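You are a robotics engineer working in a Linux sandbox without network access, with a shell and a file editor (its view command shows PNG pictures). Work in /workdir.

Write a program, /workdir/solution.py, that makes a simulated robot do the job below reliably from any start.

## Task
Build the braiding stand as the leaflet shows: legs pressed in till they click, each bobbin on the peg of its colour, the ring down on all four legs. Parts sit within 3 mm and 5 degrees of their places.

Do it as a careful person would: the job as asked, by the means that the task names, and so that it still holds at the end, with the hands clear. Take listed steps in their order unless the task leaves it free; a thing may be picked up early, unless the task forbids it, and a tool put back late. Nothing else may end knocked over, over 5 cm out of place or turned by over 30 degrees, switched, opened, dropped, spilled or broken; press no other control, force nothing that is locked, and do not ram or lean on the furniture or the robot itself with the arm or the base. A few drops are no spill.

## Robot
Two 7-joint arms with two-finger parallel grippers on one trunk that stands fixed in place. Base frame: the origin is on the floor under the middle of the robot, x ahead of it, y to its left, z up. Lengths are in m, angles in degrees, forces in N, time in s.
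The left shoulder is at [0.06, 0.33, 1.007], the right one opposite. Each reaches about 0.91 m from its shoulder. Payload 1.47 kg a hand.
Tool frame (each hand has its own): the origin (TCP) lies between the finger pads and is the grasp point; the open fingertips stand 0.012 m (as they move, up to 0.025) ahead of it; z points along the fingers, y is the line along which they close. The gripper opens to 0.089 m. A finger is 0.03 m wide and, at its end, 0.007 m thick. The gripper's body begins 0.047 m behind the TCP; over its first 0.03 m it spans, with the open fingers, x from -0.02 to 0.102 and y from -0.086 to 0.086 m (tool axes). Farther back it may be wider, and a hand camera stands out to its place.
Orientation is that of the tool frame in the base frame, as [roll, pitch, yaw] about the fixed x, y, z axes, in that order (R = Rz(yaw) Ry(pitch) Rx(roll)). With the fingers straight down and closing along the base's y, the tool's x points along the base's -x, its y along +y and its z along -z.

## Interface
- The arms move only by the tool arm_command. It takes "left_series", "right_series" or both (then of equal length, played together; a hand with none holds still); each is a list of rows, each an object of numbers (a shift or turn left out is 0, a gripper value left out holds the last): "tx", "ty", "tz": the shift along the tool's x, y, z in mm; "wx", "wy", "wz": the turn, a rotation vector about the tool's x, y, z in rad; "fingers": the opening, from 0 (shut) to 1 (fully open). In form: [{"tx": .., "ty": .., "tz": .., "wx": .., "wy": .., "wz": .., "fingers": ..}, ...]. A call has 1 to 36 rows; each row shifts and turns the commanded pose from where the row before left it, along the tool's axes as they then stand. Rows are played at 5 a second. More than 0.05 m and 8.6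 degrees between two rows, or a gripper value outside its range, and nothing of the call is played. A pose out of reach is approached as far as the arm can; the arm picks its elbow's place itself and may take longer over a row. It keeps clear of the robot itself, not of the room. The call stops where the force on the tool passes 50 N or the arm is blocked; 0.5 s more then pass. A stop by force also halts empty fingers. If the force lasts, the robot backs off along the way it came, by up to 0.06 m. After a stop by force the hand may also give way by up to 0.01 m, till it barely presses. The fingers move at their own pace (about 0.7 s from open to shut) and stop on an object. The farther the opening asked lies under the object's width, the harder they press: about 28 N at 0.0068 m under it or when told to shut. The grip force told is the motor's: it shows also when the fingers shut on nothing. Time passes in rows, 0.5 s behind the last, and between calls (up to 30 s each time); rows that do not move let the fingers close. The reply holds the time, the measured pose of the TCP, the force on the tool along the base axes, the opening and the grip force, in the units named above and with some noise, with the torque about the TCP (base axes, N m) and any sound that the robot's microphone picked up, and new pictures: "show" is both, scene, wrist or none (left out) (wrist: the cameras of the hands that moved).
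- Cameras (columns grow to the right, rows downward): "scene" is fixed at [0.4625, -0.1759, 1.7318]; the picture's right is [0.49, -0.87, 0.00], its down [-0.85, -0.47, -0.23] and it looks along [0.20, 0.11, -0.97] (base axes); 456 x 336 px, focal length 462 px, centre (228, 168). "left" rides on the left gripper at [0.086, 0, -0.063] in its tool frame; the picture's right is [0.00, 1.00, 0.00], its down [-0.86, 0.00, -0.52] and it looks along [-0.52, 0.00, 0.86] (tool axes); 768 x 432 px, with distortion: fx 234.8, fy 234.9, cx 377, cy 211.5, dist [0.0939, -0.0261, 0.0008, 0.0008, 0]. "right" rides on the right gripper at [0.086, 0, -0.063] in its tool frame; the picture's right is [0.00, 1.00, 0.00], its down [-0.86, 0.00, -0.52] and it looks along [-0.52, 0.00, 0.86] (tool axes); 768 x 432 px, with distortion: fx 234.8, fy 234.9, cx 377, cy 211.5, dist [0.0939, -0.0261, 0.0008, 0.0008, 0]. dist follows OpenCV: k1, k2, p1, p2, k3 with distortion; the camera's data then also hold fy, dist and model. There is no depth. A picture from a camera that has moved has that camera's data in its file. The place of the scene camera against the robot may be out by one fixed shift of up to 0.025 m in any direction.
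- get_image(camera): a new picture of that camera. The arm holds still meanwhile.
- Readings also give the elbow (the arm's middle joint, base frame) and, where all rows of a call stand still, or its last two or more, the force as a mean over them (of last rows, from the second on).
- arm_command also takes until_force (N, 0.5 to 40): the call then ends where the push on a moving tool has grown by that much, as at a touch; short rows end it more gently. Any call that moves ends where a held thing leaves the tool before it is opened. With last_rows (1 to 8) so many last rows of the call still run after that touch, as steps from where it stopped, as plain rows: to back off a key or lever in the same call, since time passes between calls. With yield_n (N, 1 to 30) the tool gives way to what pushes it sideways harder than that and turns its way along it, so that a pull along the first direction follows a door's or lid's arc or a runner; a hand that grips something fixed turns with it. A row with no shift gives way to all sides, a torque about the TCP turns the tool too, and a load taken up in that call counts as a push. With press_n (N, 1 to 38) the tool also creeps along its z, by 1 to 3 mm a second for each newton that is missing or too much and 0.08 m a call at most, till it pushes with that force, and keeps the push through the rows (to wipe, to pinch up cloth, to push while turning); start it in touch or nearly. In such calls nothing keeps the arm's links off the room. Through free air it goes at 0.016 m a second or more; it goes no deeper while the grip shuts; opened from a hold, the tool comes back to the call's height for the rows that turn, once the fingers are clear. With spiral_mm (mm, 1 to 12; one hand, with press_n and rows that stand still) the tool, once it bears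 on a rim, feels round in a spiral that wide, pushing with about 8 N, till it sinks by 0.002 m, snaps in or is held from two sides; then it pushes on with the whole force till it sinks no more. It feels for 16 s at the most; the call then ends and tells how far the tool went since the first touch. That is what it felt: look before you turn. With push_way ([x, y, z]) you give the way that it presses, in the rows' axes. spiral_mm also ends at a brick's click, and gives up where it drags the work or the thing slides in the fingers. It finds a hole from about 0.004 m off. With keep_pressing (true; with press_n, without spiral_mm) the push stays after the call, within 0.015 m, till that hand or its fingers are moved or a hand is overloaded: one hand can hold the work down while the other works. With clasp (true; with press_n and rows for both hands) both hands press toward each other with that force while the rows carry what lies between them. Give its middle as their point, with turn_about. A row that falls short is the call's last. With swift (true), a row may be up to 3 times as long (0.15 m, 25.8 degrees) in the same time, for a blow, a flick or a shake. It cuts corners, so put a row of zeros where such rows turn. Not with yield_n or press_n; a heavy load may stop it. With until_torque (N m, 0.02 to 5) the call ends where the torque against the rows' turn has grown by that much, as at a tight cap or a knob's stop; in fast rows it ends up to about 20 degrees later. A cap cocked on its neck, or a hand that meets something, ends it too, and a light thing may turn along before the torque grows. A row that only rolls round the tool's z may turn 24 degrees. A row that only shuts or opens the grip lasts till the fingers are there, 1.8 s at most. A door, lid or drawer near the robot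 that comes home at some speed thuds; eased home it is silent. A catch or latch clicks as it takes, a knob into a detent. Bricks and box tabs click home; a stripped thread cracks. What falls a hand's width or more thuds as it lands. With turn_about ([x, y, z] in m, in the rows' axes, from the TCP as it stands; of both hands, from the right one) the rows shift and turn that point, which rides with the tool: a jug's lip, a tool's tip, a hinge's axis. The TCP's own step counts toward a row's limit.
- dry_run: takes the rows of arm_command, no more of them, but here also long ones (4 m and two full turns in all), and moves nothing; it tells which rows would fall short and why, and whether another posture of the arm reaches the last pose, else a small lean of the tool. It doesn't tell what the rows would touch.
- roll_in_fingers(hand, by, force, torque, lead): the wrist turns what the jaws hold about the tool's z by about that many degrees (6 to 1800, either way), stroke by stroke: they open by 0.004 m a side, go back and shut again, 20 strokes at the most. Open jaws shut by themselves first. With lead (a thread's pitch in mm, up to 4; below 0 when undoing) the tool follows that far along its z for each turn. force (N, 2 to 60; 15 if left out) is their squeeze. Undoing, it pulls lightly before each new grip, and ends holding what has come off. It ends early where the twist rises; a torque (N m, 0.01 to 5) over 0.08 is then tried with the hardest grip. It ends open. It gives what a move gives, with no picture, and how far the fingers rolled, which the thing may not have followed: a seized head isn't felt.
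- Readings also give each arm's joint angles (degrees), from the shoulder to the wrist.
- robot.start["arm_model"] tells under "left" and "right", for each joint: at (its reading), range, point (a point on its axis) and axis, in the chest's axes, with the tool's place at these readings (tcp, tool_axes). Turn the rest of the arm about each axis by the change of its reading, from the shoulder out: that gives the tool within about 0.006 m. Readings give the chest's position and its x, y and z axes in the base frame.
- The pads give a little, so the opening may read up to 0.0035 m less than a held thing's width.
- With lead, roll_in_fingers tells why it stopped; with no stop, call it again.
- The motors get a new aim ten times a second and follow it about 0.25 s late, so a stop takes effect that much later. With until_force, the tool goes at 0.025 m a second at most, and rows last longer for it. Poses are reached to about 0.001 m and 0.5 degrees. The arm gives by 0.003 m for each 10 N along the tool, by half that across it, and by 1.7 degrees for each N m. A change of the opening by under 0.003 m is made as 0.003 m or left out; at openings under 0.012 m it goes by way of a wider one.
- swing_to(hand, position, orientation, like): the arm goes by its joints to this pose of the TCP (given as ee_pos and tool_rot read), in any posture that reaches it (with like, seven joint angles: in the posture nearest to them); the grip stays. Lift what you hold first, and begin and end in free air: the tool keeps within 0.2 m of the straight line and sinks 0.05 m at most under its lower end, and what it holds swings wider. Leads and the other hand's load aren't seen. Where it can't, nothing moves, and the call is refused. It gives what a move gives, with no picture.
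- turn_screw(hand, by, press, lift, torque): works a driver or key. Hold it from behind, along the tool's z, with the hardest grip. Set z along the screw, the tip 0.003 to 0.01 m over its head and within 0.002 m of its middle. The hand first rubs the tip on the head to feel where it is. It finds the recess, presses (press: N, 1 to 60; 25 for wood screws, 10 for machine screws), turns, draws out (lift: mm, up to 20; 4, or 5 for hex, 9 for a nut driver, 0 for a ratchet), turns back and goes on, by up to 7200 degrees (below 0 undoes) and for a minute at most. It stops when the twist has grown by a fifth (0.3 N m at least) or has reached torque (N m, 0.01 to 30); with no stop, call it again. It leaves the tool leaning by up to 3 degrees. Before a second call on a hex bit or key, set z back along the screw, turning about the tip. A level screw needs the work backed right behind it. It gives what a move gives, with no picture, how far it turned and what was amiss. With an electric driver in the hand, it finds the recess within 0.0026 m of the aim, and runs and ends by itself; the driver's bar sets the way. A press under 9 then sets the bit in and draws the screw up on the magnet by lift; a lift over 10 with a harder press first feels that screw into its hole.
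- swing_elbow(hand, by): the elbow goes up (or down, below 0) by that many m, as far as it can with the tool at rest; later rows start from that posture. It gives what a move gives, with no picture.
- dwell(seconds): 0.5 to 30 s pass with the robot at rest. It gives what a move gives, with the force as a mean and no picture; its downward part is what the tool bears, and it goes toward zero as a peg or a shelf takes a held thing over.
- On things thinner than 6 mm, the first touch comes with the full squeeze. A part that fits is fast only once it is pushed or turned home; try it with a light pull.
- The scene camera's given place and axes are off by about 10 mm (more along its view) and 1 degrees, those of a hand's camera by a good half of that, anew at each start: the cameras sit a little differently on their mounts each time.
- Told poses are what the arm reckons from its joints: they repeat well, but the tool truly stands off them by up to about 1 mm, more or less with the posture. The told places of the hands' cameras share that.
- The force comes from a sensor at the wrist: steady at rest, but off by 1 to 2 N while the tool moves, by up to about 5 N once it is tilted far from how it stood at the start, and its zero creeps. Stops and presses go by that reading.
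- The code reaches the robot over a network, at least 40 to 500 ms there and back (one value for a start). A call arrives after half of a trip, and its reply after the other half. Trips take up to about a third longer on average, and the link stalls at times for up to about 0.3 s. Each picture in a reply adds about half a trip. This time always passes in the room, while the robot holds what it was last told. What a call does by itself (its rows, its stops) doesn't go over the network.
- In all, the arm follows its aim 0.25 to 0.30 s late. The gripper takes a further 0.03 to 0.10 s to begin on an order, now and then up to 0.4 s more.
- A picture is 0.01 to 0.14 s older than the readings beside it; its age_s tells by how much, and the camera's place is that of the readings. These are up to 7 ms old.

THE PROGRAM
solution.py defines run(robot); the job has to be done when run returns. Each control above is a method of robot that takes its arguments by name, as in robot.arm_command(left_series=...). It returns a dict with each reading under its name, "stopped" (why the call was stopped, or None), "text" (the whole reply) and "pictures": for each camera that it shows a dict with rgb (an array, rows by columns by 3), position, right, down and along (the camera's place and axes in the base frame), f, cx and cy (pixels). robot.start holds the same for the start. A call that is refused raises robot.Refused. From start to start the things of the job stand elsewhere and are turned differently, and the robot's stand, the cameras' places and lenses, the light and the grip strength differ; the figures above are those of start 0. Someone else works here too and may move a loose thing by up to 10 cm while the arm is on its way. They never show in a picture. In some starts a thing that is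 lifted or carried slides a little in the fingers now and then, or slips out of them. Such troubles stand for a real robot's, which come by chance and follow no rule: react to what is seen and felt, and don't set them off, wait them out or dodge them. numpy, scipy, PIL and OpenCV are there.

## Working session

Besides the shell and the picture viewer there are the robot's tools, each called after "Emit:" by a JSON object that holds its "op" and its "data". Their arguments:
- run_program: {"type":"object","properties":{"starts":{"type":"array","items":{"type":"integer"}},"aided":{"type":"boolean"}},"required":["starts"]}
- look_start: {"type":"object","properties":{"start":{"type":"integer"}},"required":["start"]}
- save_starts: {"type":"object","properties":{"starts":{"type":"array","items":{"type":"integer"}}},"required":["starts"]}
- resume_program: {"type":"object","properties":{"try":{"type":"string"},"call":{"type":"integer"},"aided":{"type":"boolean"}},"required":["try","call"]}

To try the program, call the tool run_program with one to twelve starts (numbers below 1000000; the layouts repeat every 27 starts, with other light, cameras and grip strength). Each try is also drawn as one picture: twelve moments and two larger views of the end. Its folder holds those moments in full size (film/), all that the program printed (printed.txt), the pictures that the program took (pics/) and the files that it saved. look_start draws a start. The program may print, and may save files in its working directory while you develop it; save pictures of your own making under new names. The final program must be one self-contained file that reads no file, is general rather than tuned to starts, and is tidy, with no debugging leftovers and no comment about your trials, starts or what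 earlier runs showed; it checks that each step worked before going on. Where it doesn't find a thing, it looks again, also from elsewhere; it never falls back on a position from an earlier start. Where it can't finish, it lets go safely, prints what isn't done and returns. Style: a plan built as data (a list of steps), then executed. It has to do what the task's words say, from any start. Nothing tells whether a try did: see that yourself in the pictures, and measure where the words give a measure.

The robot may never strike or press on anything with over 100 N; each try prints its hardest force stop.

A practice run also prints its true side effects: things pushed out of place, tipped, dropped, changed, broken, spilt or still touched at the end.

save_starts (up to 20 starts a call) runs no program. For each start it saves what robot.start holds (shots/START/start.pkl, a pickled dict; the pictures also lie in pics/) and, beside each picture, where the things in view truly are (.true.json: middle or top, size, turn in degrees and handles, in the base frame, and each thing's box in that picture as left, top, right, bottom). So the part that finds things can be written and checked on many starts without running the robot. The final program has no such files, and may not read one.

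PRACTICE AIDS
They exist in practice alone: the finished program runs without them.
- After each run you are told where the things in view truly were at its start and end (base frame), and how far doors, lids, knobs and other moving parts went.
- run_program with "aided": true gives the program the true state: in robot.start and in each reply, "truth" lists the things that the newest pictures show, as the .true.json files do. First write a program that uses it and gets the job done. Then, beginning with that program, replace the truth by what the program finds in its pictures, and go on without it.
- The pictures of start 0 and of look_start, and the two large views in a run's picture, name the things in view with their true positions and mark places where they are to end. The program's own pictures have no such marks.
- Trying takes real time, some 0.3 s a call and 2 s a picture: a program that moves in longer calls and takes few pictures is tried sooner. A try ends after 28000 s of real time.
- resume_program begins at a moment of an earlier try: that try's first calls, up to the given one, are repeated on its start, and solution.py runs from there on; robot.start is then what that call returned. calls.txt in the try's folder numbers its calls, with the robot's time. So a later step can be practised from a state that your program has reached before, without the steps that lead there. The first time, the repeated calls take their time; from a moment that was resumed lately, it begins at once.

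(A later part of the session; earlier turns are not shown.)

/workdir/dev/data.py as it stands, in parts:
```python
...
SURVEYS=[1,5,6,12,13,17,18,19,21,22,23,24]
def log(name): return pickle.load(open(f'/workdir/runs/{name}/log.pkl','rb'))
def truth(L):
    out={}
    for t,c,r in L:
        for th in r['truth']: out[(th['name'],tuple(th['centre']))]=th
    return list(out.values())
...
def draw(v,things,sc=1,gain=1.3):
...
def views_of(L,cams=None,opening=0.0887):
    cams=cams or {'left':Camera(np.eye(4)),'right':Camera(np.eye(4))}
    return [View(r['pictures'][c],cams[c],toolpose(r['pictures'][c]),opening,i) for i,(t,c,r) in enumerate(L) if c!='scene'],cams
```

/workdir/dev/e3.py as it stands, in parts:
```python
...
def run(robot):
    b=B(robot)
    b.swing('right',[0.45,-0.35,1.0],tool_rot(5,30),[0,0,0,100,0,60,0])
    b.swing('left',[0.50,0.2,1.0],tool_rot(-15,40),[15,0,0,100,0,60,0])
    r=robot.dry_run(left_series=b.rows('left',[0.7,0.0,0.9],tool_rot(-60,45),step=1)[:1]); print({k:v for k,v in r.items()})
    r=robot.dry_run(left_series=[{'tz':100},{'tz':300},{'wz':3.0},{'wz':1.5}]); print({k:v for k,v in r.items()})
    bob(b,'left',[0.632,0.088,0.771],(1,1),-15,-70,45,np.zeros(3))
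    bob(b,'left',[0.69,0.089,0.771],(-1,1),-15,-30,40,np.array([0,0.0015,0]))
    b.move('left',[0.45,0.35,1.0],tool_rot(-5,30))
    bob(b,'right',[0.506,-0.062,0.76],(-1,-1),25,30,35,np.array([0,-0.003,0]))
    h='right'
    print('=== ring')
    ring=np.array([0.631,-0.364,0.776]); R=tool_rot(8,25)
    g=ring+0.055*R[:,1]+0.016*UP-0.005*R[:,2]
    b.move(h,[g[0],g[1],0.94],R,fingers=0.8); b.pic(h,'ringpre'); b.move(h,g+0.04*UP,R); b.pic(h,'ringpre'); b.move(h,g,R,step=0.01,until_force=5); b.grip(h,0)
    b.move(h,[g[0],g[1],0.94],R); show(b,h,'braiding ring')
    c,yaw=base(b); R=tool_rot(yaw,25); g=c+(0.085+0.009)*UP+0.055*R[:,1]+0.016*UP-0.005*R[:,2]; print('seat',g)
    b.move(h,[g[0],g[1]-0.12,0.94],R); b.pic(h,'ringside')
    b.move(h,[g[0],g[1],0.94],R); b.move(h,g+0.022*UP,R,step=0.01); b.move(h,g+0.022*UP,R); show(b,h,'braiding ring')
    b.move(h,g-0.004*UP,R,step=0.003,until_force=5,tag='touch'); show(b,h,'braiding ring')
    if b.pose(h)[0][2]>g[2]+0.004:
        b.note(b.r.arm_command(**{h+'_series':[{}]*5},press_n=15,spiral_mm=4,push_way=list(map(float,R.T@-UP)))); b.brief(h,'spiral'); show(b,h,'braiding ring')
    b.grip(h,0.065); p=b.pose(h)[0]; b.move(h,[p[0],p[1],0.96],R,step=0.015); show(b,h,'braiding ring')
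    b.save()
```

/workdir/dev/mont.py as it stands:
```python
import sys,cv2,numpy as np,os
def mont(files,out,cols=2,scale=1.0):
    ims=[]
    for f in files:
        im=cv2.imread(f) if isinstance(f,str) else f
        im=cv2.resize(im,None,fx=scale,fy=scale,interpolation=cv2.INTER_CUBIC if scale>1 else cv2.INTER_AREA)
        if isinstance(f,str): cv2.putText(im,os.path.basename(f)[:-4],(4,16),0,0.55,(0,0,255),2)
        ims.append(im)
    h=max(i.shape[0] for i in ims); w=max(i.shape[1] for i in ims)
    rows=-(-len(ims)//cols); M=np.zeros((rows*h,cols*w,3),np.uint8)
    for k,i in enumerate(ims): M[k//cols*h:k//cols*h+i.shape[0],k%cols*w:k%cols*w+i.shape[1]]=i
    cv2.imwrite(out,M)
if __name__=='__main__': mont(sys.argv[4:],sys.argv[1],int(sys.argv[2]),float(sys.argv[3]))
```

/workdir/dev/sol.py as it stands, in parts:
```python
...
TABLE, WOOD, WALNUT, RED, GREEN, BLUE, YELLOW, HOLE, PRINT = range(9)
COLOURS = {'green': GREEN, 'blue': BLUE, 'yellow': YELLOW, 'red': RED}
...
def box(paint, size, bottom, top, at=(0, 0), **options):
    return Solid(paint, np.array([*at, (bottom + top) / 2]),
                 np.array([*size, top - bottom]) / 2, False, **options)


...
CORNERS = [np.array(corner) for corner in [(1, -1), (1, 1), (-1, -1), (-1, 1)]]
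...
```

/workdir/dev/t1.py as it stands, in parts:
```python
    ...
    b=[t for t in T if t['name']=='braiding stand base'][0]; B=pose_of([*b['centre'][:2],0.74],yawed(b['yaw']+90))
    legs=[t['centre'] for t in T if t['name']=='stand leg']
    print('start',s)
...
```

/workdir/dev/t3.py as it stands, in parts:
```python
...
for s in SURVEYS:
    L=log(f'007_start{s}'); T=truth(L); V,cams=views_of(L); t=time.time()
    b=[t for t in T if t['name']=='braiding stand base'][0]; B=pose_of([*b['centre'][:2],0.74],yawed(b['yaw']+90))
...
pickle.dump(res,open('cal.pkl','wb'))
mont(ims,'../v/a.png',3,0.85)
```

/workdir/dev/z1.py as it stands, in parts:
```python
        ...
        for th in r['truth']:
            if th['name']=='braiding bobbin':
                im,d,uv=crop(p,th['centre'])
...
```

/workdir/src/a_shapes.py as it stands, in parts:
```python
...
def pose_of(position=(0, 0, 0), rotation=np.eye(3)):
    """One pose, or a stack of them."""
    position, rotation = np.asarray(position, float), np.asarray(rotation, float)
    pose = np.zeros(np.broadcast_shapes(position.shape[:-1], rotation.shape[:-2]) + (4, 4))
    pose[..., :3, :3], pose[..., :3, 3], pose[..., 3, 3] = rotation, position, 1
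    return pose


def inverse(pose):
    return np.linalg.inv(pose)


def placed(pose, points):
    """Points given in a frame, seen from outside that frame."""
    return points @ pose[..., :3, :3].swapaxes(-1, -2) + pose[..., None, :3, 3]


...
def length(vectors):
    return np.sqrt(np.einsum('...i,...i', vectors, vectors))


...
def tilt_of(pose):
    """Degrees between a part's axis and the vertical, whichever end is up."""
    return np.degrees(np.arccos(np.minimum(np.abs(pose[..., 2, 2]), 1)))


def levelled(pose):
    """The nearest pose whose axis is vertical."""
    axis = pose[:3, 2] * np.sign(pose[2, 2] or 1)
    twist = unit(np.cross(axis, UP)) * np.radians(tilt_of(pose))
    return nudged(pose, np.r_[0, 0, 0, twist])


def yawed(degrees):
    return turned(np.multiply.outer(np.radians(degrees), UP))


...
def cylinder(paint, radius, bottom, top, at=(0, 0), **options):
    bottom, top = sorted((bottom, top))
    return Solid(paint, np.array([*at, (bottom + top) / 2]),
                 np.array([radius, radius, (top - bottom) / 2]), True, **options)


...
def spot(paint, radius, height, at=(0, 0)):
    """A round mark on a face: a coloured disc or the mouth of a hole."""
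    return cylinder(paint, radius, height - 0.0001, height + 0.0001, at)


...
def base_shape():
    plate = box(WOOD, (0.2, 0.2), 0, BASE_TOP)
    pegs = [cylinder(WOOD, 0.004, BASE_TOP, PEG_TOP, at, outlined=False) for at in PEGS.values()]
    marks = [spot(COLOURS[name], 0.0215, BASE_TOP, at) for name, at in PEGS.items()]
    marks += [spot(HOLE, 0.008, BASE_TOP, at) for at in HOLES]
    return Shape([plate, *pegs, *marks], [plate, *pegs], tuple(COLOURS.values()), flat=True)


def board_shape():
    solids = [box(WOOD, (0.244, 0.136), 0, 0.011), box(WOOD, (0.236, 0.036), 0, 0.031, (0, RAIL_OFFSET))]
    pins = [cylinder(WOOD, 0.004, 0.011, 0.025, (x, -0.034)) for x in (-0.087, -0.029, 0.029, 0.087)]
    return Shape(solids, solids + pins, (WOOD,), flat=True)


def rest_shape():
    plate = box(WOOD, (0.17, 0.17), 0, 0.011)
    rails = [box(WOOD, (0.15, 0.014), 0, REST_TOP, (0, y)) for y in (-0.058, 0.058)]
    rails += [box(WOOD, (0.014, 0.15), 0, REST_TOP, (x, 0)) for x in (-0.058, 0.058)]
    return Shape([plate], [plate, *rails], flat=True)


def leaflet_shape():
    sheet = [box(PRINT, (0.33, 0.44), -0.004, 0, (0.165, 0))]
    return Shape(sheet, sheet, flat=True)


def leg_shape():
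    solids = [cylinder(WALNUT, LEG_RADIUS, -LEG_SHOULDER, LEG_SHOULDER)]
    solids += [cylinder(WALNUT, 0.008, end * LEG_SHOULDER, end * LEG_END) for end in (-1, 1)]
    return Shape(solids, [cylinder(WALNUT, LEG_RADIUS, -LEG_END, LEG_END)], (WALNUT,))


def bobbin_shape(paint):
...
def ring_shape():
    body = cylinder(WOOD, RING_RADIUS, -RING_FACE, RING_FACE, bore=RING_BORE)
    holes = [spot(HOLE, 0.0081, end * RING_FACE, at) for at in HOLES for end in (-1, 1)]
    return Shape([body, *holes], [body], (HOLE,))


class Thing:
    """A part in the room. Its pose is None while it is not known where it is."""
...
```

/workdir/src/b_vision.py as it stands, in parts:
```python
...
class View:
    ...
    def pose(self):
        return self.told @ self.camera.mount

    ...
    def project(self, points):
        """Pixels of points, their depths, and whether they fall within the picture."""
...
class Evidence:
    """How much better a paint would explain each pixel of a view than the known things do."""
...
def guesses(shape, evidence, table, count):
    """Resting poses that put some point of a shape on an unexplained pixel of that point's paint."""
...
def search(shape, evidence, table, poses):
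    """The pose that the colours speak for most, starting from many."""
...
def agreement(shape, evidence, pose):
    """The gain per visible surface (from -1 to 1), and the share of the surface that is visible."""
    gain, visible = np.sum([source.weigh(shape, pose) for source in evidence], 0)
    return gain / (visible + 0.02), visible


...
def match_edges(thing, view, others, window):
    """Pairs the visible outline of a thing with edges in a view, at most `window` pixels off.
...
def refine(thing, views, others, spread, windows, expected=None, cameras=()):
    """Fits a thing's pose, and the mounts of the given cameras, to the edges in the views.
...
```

```bash
cd /workdir/dev; cat > t4.py <<'E'
from data import *
from mont import mont
import time
res=pickle.load(open('cal.pkl','rb'))
SH=dict(base=base_shape(),leg=leg_shape(),ring=ring_shape(),board=board_shape(),rest=rest_shape(),leaflet=leaflet_shape(),**{n:bobbin_shape(p) for n,p in COLOURS.items()})
ims=[]; out={}
for s in SURVEYS:
    L=log(f'007_start{s}'); T=truth(L); cams,bp,lf=res[s]; V,_=views_of(L,cams); t=time.time()
    base=Thing('base','base',SH['base']); base.pose=bp; leaf=Thing('leaflet','leaflet',SH['leaflet']); leaf.pose=lf
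    known=[base,leaf]; line=[]
    for name,tn in [('ring','braiding ring')]+[('leg','stand leg')]*4+[('board','leg board')]+[(n,'braiding bobbin') for n in COLOURS]:
        th=Thing(name,name,SH[name]); ev=[Evidence(v,known) for v in V]
        th.pose=search(th.shape,ev,bp[2,3],guesses(th.shape,ev,bp[2,3],3000)); p0=th.pose.copy()
        spread=[0.01,0.01,0.0003,0.001,0.001,0.1] if th.shape.flat else [0.01]*3+[0.3]*3
        sup=refine(th,V,known,spread,[6,4,3,2,2]); ag=agreement(th.shape,ev,th.pose)
        tt=min([x for x in T if x['name']==tn],key=lambda x:np.linalg.norm(x['centre']-th.pose[:3,3]))
        d=(th.pose[:3,3]-tt['centre'])*1000
        ex=''
        if name in('ring','board'): ex='y%.1f'%((np.degrees(np.arctan2(th.pose[1,0],th.pose[0,0]))-tt['yaw']+45)%90-45); 
        if name=='board':
            d[2]=0
            legs=np.array([k.pose[:3,3] for k in known if k.name=='leg'])
            if placed(inverse(th.pose),legs)[:,1].mean()<0: th.pose=th.pose@pose_of((0,0,0),yawed(180))
        line.append('%s %s t%.0f/%d %s c%.0f a%.2f s%.2f'%(name[:3],d.round(1),tilt_of(th.pose),min(tt['tilt'],180-tt['tilt']),ex,1000*np.linalg.norm(p0[:3,3]-th.pose[:3,3]),ag[0],sup[:,0]@sup[:,1]/sup[:,1].sum()))
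        known.append(th)
        if name=='ring':
            r=Thing('rest','rest',SH['rest']); r.pose=levelled(th.pose); r.pose=pose_of([*th.pose[:2,3],bp[2,3]],yawed(np.degrees(np.arctan2(th.pose[1,0],th.pose[0,0])))); known.append(r)
    print(s,'t',round(time.time()-t,1),' | '.join(line).replace('  ',' ').replace('[ ','['))
    out[s]=[(k.name,k.pose) for k in known]
    if s in (21,17): ims+=[draw(V[k],[k for k in known if k.name not in('leaflet','rest')],2)[:700,200:1400] for k in (2,4)]
pickle.dump(out,open('poses.pkl','wb'))
mont(ims,'../v/a.png',2,0.8)
E
python3 t4.py
```

```text
1 t 12.8 rin [-0.6 -0.2 -0.7] t1/0 y-0.1 c1 a0.94 s0.80 | leg [-24.7 -9.8 -54.8] t84/0 c3 a0.61 s0.35 | leg [27.3 -1.7 -38.4] t84/0 c1 a0.55 s0.33 | leg [-0.3 -0.9 -1.5] t0/0 c8 a0.62 s0.85 | leg [23.4 -34.1 -42.1] t74/0 c2 a0.29 s0.29 | boa [0.4 1.9 0. ] t0/0 y-0.8 c4 a0.42 s0.52 | gre [-0.1 -1. -1.8] t19/17 c2 a0.67 s0.76 | blu [-0.2 -0.9 0.2] t1/0 c3 a0.51 s0.71 | yel [-0.5 -0.8 0.5] t0/0 c1 a0.79 s0.79 | red [-0.1 -1.2 1. ] t2/0 c1 a0.48 s0.58
5 t 11.6 rin [0.5 -1.6 0.2] t1/0 y0.1 c2 a0.92 s0.89 | leg [-22.3 -8.1 -56.2] t86/0 c3 a0.66 s0.46 | leg [28.1 -1.3 -44.2] t85/0 c3 a0.63 s0.46 | leg [18.3 -25.5 -54.5] t85/0 c2 a0.46 s0.42 | leg [1.8 -0.8 0.6] t0/0 c4 a0.57 s0.92 | boa [2.3 1.3 0. ] t0/0 y-0.9 c4 a0.28 s0.48 | gre [1.3 -1.6 0.6] t1/0 c0 a0.53 s0.71 | blu [1.6 -0.2 0.7] t2/0 c2 a0.53 s0.74 | yel [1.2 -0.9 -0.1] t90/90 c1 a0.79 s0.77 | red [1.2 -1.1 1.2] t1/0 c2 a0.53 s0.62
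6 t 12.4 rin [-0.5 -1.9 -0.3] t1/0 y0.5 c4 a0.98 s0.84 | leg [-23. -11.6 -53.1] t85/0 c2 a0.60 s0.41 | leg [25.1 -4.8 -49.4] t74/0 c3 a0.56 s0.43 | leg [0.3 -1.1 -8. ] t0/0 c6 a0.60 s0.76 | leg [0.6 -1.1 0.4] t0/0 c5 a0.58 s0.90 | boa [1.2 1.4 0. ] t0/0 y-1.4 c8 a0.35 s0.47 | gre [0.2 -1.4 0.2] t90/90 c1 a0.68 s0.74 | blu [0.4 -0.7 0.5] t2/0 c1 a0.53 s0.68 | yel [0.8 -0.9 0.2] t0/0 c1 a0.73 s0.76 | red [0.3 -1.1 0.5] t0/0 c1 a0.55 s0.63
12 t 13.0 rin [0.6 -0.9 -0.9] t1/0 y0.4 c3 a1.01 s0.86 | leg [-24.2 -8.1 -52.7] t83/0 c3 a0.64 s0.35 | leg [26.1 -2.4 -47.4] t80/0 c1 a0.56 s0.35 | leg [-28.7 13. -49.3] t82/0 c2 a0.32 s0.15 | leg [0.1  0.3 -10.2] t1/0 c3 a0.47 s0.60 | boa [21.2 2.5 0. ] t0/0 y1.2 c3 a0.45 s0.23 | gre [0.3 0.7 0.1] t90/90 c3 a0.37 s0.76 | blu [-0.4 0.4 0.6] t2/0 c1 a0.52 s0.70 | yel [-0.3 0.2 -0.1] t0/0 c1 a0.82 s0.77 | red [-0.4 1.  0.8] t1/0 c0 a0.57 s0.61
13 t 11.8 rin [-0.2 -0.9 0.2] t1/0 y0.1 c1 a1.00 s0.87 | leg [-23.8 -8.4 -54.5] t87/0 c3 a0.56 s0.36 | leg [27.  0. -41.4] t86/0 c2 a0.58 s0.38 | leg [20.3 -22. -51.7] t87/0 c2 a0.39 s0.30 | leg [-0.7 -0.1 1.9] t0/0 c8 a0.54 s0.93 | boa [0.2 2.3 0. ] t0/0 y-1.2 c6 a0.47 s0.46 | gre [-0.5 0.2 1.6] t32/33 c0 a0.60 s0.78 | blu [-0.4 0.2 1.4] t1/0 c1 a0.52 s0.74 | yel [-0.5 0.1 0.9] t0/0 c1 a0.83 s0.78 | red [-0.6 -0.7 2.8] t4/0 c2 a0.45 s0.60
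17 t 12.1 rin [-16.1 15.1 -11.2] t13/0 y25.2 c1 a0.70 s0.28 | leg [-24.2 -12.5 -55.5] t86/0 c4 a0.57 s0.37 | leg [27.4 -1.4 -37.1] t85/0 c3 a0.56 s0.32 | leg [0.3 -0.1 -8.2] t0/0 c5 a0.62 s0.78 | leg [0.2 -0. -5.3] t0/0 c5 a0.66 s0.76 | boa [1.1 2.2 0. ] t0/0 y-1.4 c7 a0.47 s0.48 | gre [-0.2 0.1 0.5] t47/47 c1 a0.55 s0.78 | blu [0.3 -0.1 0.3] t1/0 c1 a0.55 s0.76 | yel [0.5 0.2 -0.6] t0/0 c1 a0.58 s0.68 | red [0.2 0. 0.2] t1/0 c2 a0.61 s0.64
18 t 12.1 rin [1.3 -0.3 -0.4] t1/0 y-0.2 c2 a0.97 s0.86 | leg [-22.7 -9.5 -58.1] t84/0 c2 a0.58 s0.39 | leg [28.4  3.5 -45.8] t89/0 c2 a0.54 s0.33 | leg [0.6 0.3 1.4] t0/0 c9 a0.61 s0.88 | leg [22. -19.8 -58.3] t88/0 c3 a0.34 s0.38 | boa [1.6 2.8 0. ] t0/0 y-1.4 c4 a0.24 s0.41 | gre [1.1 0.7 0.1] t1/0 c2 a0.51 s0.71 | blu [0.8 0.2 0.4] t1/0 c1 a0.54 s0.74 | yel [0.4 -0.  0.1] t0/0 c1 a0.77 s0.79 | red [0.6 -0.1 1.6] t3/0 c2 a0.55 s0.61
19 t 12.4 rin [0.4 0.6 0.3] t1/0 y0.1 c2 a0.94 s0.85 | leg [-23.6 -10.5 -57. ] t89/0 c4 a0.59 s0.36 | leg [-25.9 -3.7 -55.2] t81/0 c3 a0.53 s0.41 | leg [0.2 0.4 0.2] t0/0 c8 a0.58 s0.93 | leg [-0.1 0.  0.4] t0/0 c8 a0.54 s0.91 | boa [1.4 2.2 0. ] t0/0 y-0.5 c6 a0.36 s0.49 | gre [-0.3 0.1 1. ] t1/0 c2 a0.52 s0.67 | blu [0.2 0.3 0.2] t1/0 c1 a0.51 s0.75 | yel [0.1 0.2 -0.2] t1/0 c1 a0.60 s0.66 | red [-0.4 -0.7 1.6] t4/0 c2 a0.50 s0.63
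21 t 12.1 rin [0.4 -0.3 -0.3] t1/0 y-0.3 c1 a0.96 s0.86 | leg [-24.9 -9.2 -51.5] t87/0 c4 a0.53 s0.39 | leg [25.6 -7.7 -51. ] t77/0 c2 a0.52 s0.37 | leg [-0.2 0.4 -8.4] t0/0 c5 a0.59 s0.74 | leg [-0.4 0.3 -6.7] t0/0 c7 a0.54 s0.81 | boa [1.9 4.4 0. ] t0/0 y-3.8 c7 a0.33 s0.41 | gre [-0.8 0.5 0.2] t90/90 c0 a0.71 s0.78 | blu [-0.2 0.4 0.5] t1/0 c1 a0.54 s0.71 | yel [-0.3 0.6 0.6] t0/0 c1 a0.73 s0.78 | red [-0.4 -0.1 1.6] t3/0 c2 a0.54 s0.60
22 t 12.2 rin [0.6 0.7 -0.4] t1/0 y-0.1 c2 a0.96 s0.89 | leg [-23.7 -9.2 -54.9] t85/0 c3 a0.62 s0.37 | leg [24.7  1.2 -42.8] t89/0 c4 a0.57 s0.39 | leg [-27.7 16.2 -51.3] t89/0 c2 a0.35 s0.29 | leg [-0.1  1. -13.3] t2/0 c3 a0.47 s0.59 | boa [9.3 5.1 0. ] t0/0 y-10.2 c3 a0.31 s0.19 | gre [0.3 1.3 -0.3] t0/0 c1 a0.56 s0.74 | blu [0.1 1.3 -0. ] t2/0 c1 a0.55 s0.71 | yel [-0.2 0.3 -0.4] t90/90 c1 a0.79 s0.70 | red [0.1 1.3 0.1] t2/0 c1 a0.52 s0.66
23 t 11.8 rin [1.2 0.1 -0.5] t1/0 y-0.1 c2 a0.98 s0.88 | leg [-22.9 -9.9 -55.3] t87/0 c2 a0.61 s0.41 | leg [-26.2 -0.6 -50.1] t85/0 c2 a0.57 s0.39 | leg [-28.8 14.7 -53.5] t87/0 c3 a0.30 s0.18 | leg [0.8 0.8 0.6] t0/0 c5 a0.53 s0.95 | boa [1.7 3.5 0. ] t0/0 y-1.4 c7 a0.40 s0.51 | gre [1.3 0.9 -0.6] t23/23 c2 a0.63 s0.81 | blu [1.1 1.2 0.2] t1/0 c1 a0.53 s0.74 | yel [0.6 1.2 -0.1] t1/0 c1 a0.77 s0.66 | red [1.3 1.2 0.3] t2/0 c1 a0.52 s0.61
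24 t 12.4 rin [-0.2 0.2 -6. ] t7/0 y-0.8 c8 a0.78 s0.46 | leg [-23.8 -9.7 -58.4] t85/0 c1 a0.58 s0.35 | leg [-24.6  2.9 -43.9] t74/0 c2 a0.54 s0.37 | leg [-0.5 0.2 0.1] t0/0 c7 a0.59 s0.92 | leg [-0.5 0.4 -0.1] t0/0 c6 a0.64 s0.89 | boa [1.1 2.4 0. ] t0/0 y-1.8 c6 a0.34 s0.43 | gre [-0.4 -0. -0.2] t0/0 c1 a0.52 s0.68 | blu [-0.5 -0.1 -0. ] t0/0 c1 a0.54 s0.74 | yel [-0.3 0.4 -0.5] t0/0 c1 a0.75 s0.78 | red [-0.3 0.  0.1] t2/0 c1 a0.58 s0.65
```

View /workdir/v/a.png

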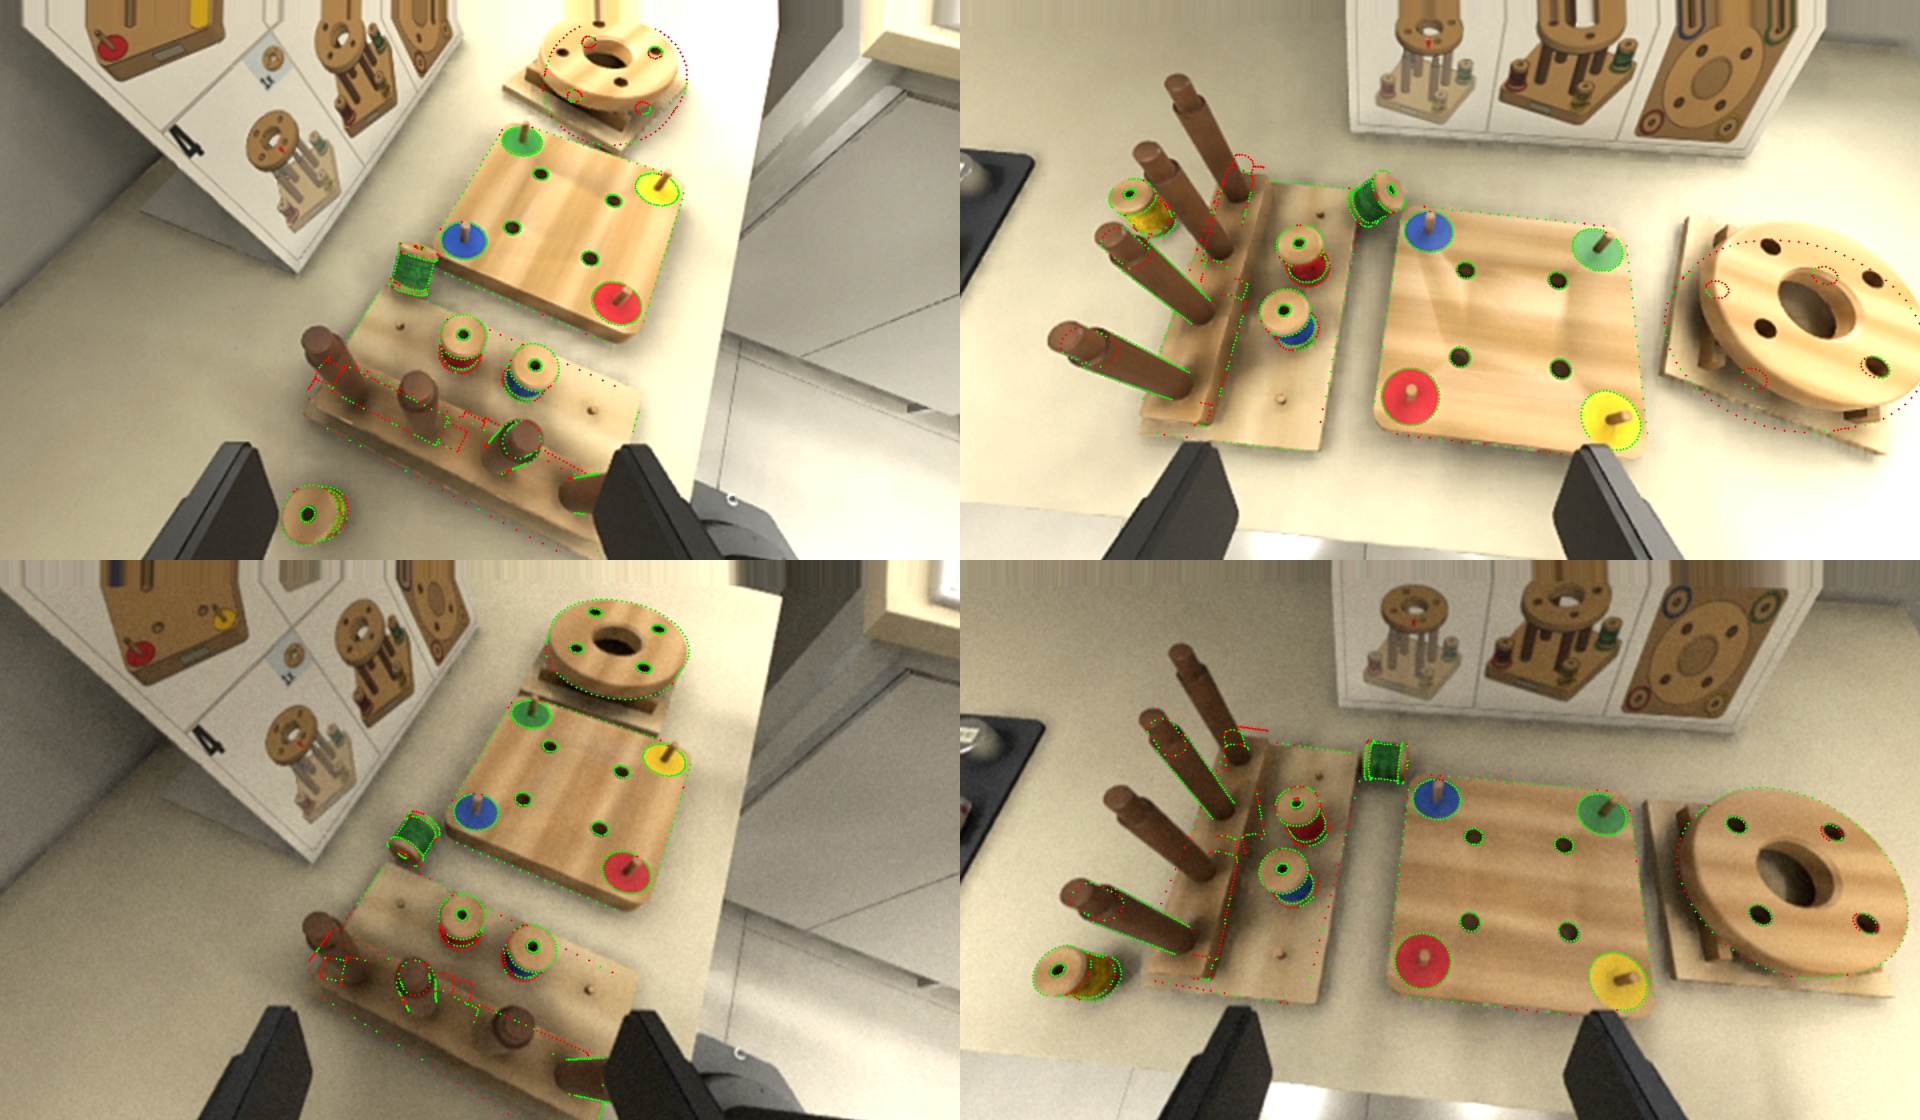

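```bash
cd /workdir/dev; cat > t5.py <<'E'
# fit model dimensions by coordinate search, poses re-refined each time
from data import *
import time
res=pickle.load(open('cal.pkl','rb')); poses=pickle.load(open('poses.pkl','rb'))
class S:  # light shape without samples
    def __init__(s,solids): s.solids=solids; s.radius=max(length(np.abs(o.centre)+o.half) for o in solids)
def bob(p,paint):
    rt,zt,rf,zf,rb=p; so=[cylinder(paint,rt,-zt,zt)]
    for e in(-1,1): so+=[cylinder(WOOD,rf,e*zt,e*zf),cylinder(WOOD,0.016,e*zf,e*0.02,outlined=False),spot(HOLE,rb,e*0.02)]
    return S(so)
def leg(p,_):
    r,sh,rt,en=p; return S([cylinder(WALNUT,r,-sh,sh)]+[cylinder(WALNUT,rt,e*sh,e*en) for e in(-1,1)])
def ring(p,_):
    r,f,a,rh=p; return S([cylinder(WOOD,r,-f,f,bore=0.029)]+[spot(HOLE,rh,e*0.009,a*c) for c in CORNERS for e in(-1,1)])
def board(p,_):
    lx,ly,h,rx,ry,off=p; return S([box(WOOD,(lx,ly),0,h),box(WOOD,(rx,ry),0,0.031,(0,off))])
def base(p,_):
    l,b,ad,rd,ah,rh=p; return S([box(WOOD,(l,l),b,0.024)]+[spot(COLOURS[n],rd,0.024,ad*c) for n,c in zip(COLOURS,CORNERS)]+[spot(HOLE,rh,0.024,ah*c) for c in CORNERS])
SH=dict(base=base_shape(),leg=leg_shape(),ring=ring_shape(),board=board_shape(),**{n:bobbin_shape(p) for n,p in COLOURS.items()})
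D=[]
for s in [5,13,23,19]:
    L=log(f'007_start{s}'); T=truth(L); V,_=views_of(L,res[s][0]); th=[]
    for n,p in poses[s]:
        if n in SH and n!='leg': t=Thing(n,n,SH[n]); t.pose=p; th.append(t)
    for x in T:
        if x['name']=='stand leg': t=Thing('leg','leg',SH['leg']); t.pose=pose_of(x['centre']); th.append(t)
    D.append(([V[i] for i in (1,2,3,4,6,7,8,9)],th))
def cost(fn,p,names):
    tot=0;n=0
    for V,th in D:
        for t in [t for t in th if t.name in names][::1 if len(names)>1 or names[0]!='leg' else 2]:
            u=Thing('','',fn(p,COLOURS.get(t.name))); u.pose=t.pose.copy(); o=[x for x in th if x is not t]
            refine(u,V,o,[0.01,0.01,0.0003,0.001,0.001,0.1] if t.name in('board','base') else [0.01]*3+[0.1]*3,[3,2])
            for v in V:
                m=match_edges(u,v,o,3)
                if m is None: continue
                e=((m[2]-v.project(m[0])[0])*m[1]).sum(1); tot+=(m[3]*np.exp(-e**2/2/0.6**2)).sum(); n+=len(e)
    return tot/n
for fn,p,names,st in [(bob,[.016,.014,.018,.018,.0045],list(COLOURS),.0005),(leg,[.011,.0425,.008,.0585],['leg'],.0005),(ring,[.08,.009,.0389,.0081],['ring'],.0004),(board,[.244,.136,.011,.236,.036,.036],['board'],.002),(base,[.2,0,.074,.0215,.0389,.008],['base'],.0004)]:
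    p=np.array(p); c=c0=cost(fn,p,names); t=time.time()
    for k in (1,0.5):
        for i in range(len(p)):
            for sg in(1,-1):
                ok=False
                while True:
                    q=p.copy(); q[i]+=sg*st*k; d=cost(fn,q,names)
                    if d<=c+2e-4: break
                    p,c,ok=q,d,True
                if ok: break
    print(fn.__name__,p,round(c0,3),round(c,3),round(time.time()-t),flush=True)
E
python3 t5.py
```

```text
bob [0.0163 0.0127 0.0177 0.0185 0.0045] 0.439 0.466 20
leg [0.0107 0.0438 0.008  0.0585] 0.645 0.708 6
ring [0.0796 0.0074 0.0391 0.0079] 0.599 0.678 7
board [0.243 0.14  0.011 0.238 0.034 0.038] 0.33 0.377 6
base [0.1996 0.0012 0.0742 0.0213 0.0389 0.0078] 0.797 0.832 9
```

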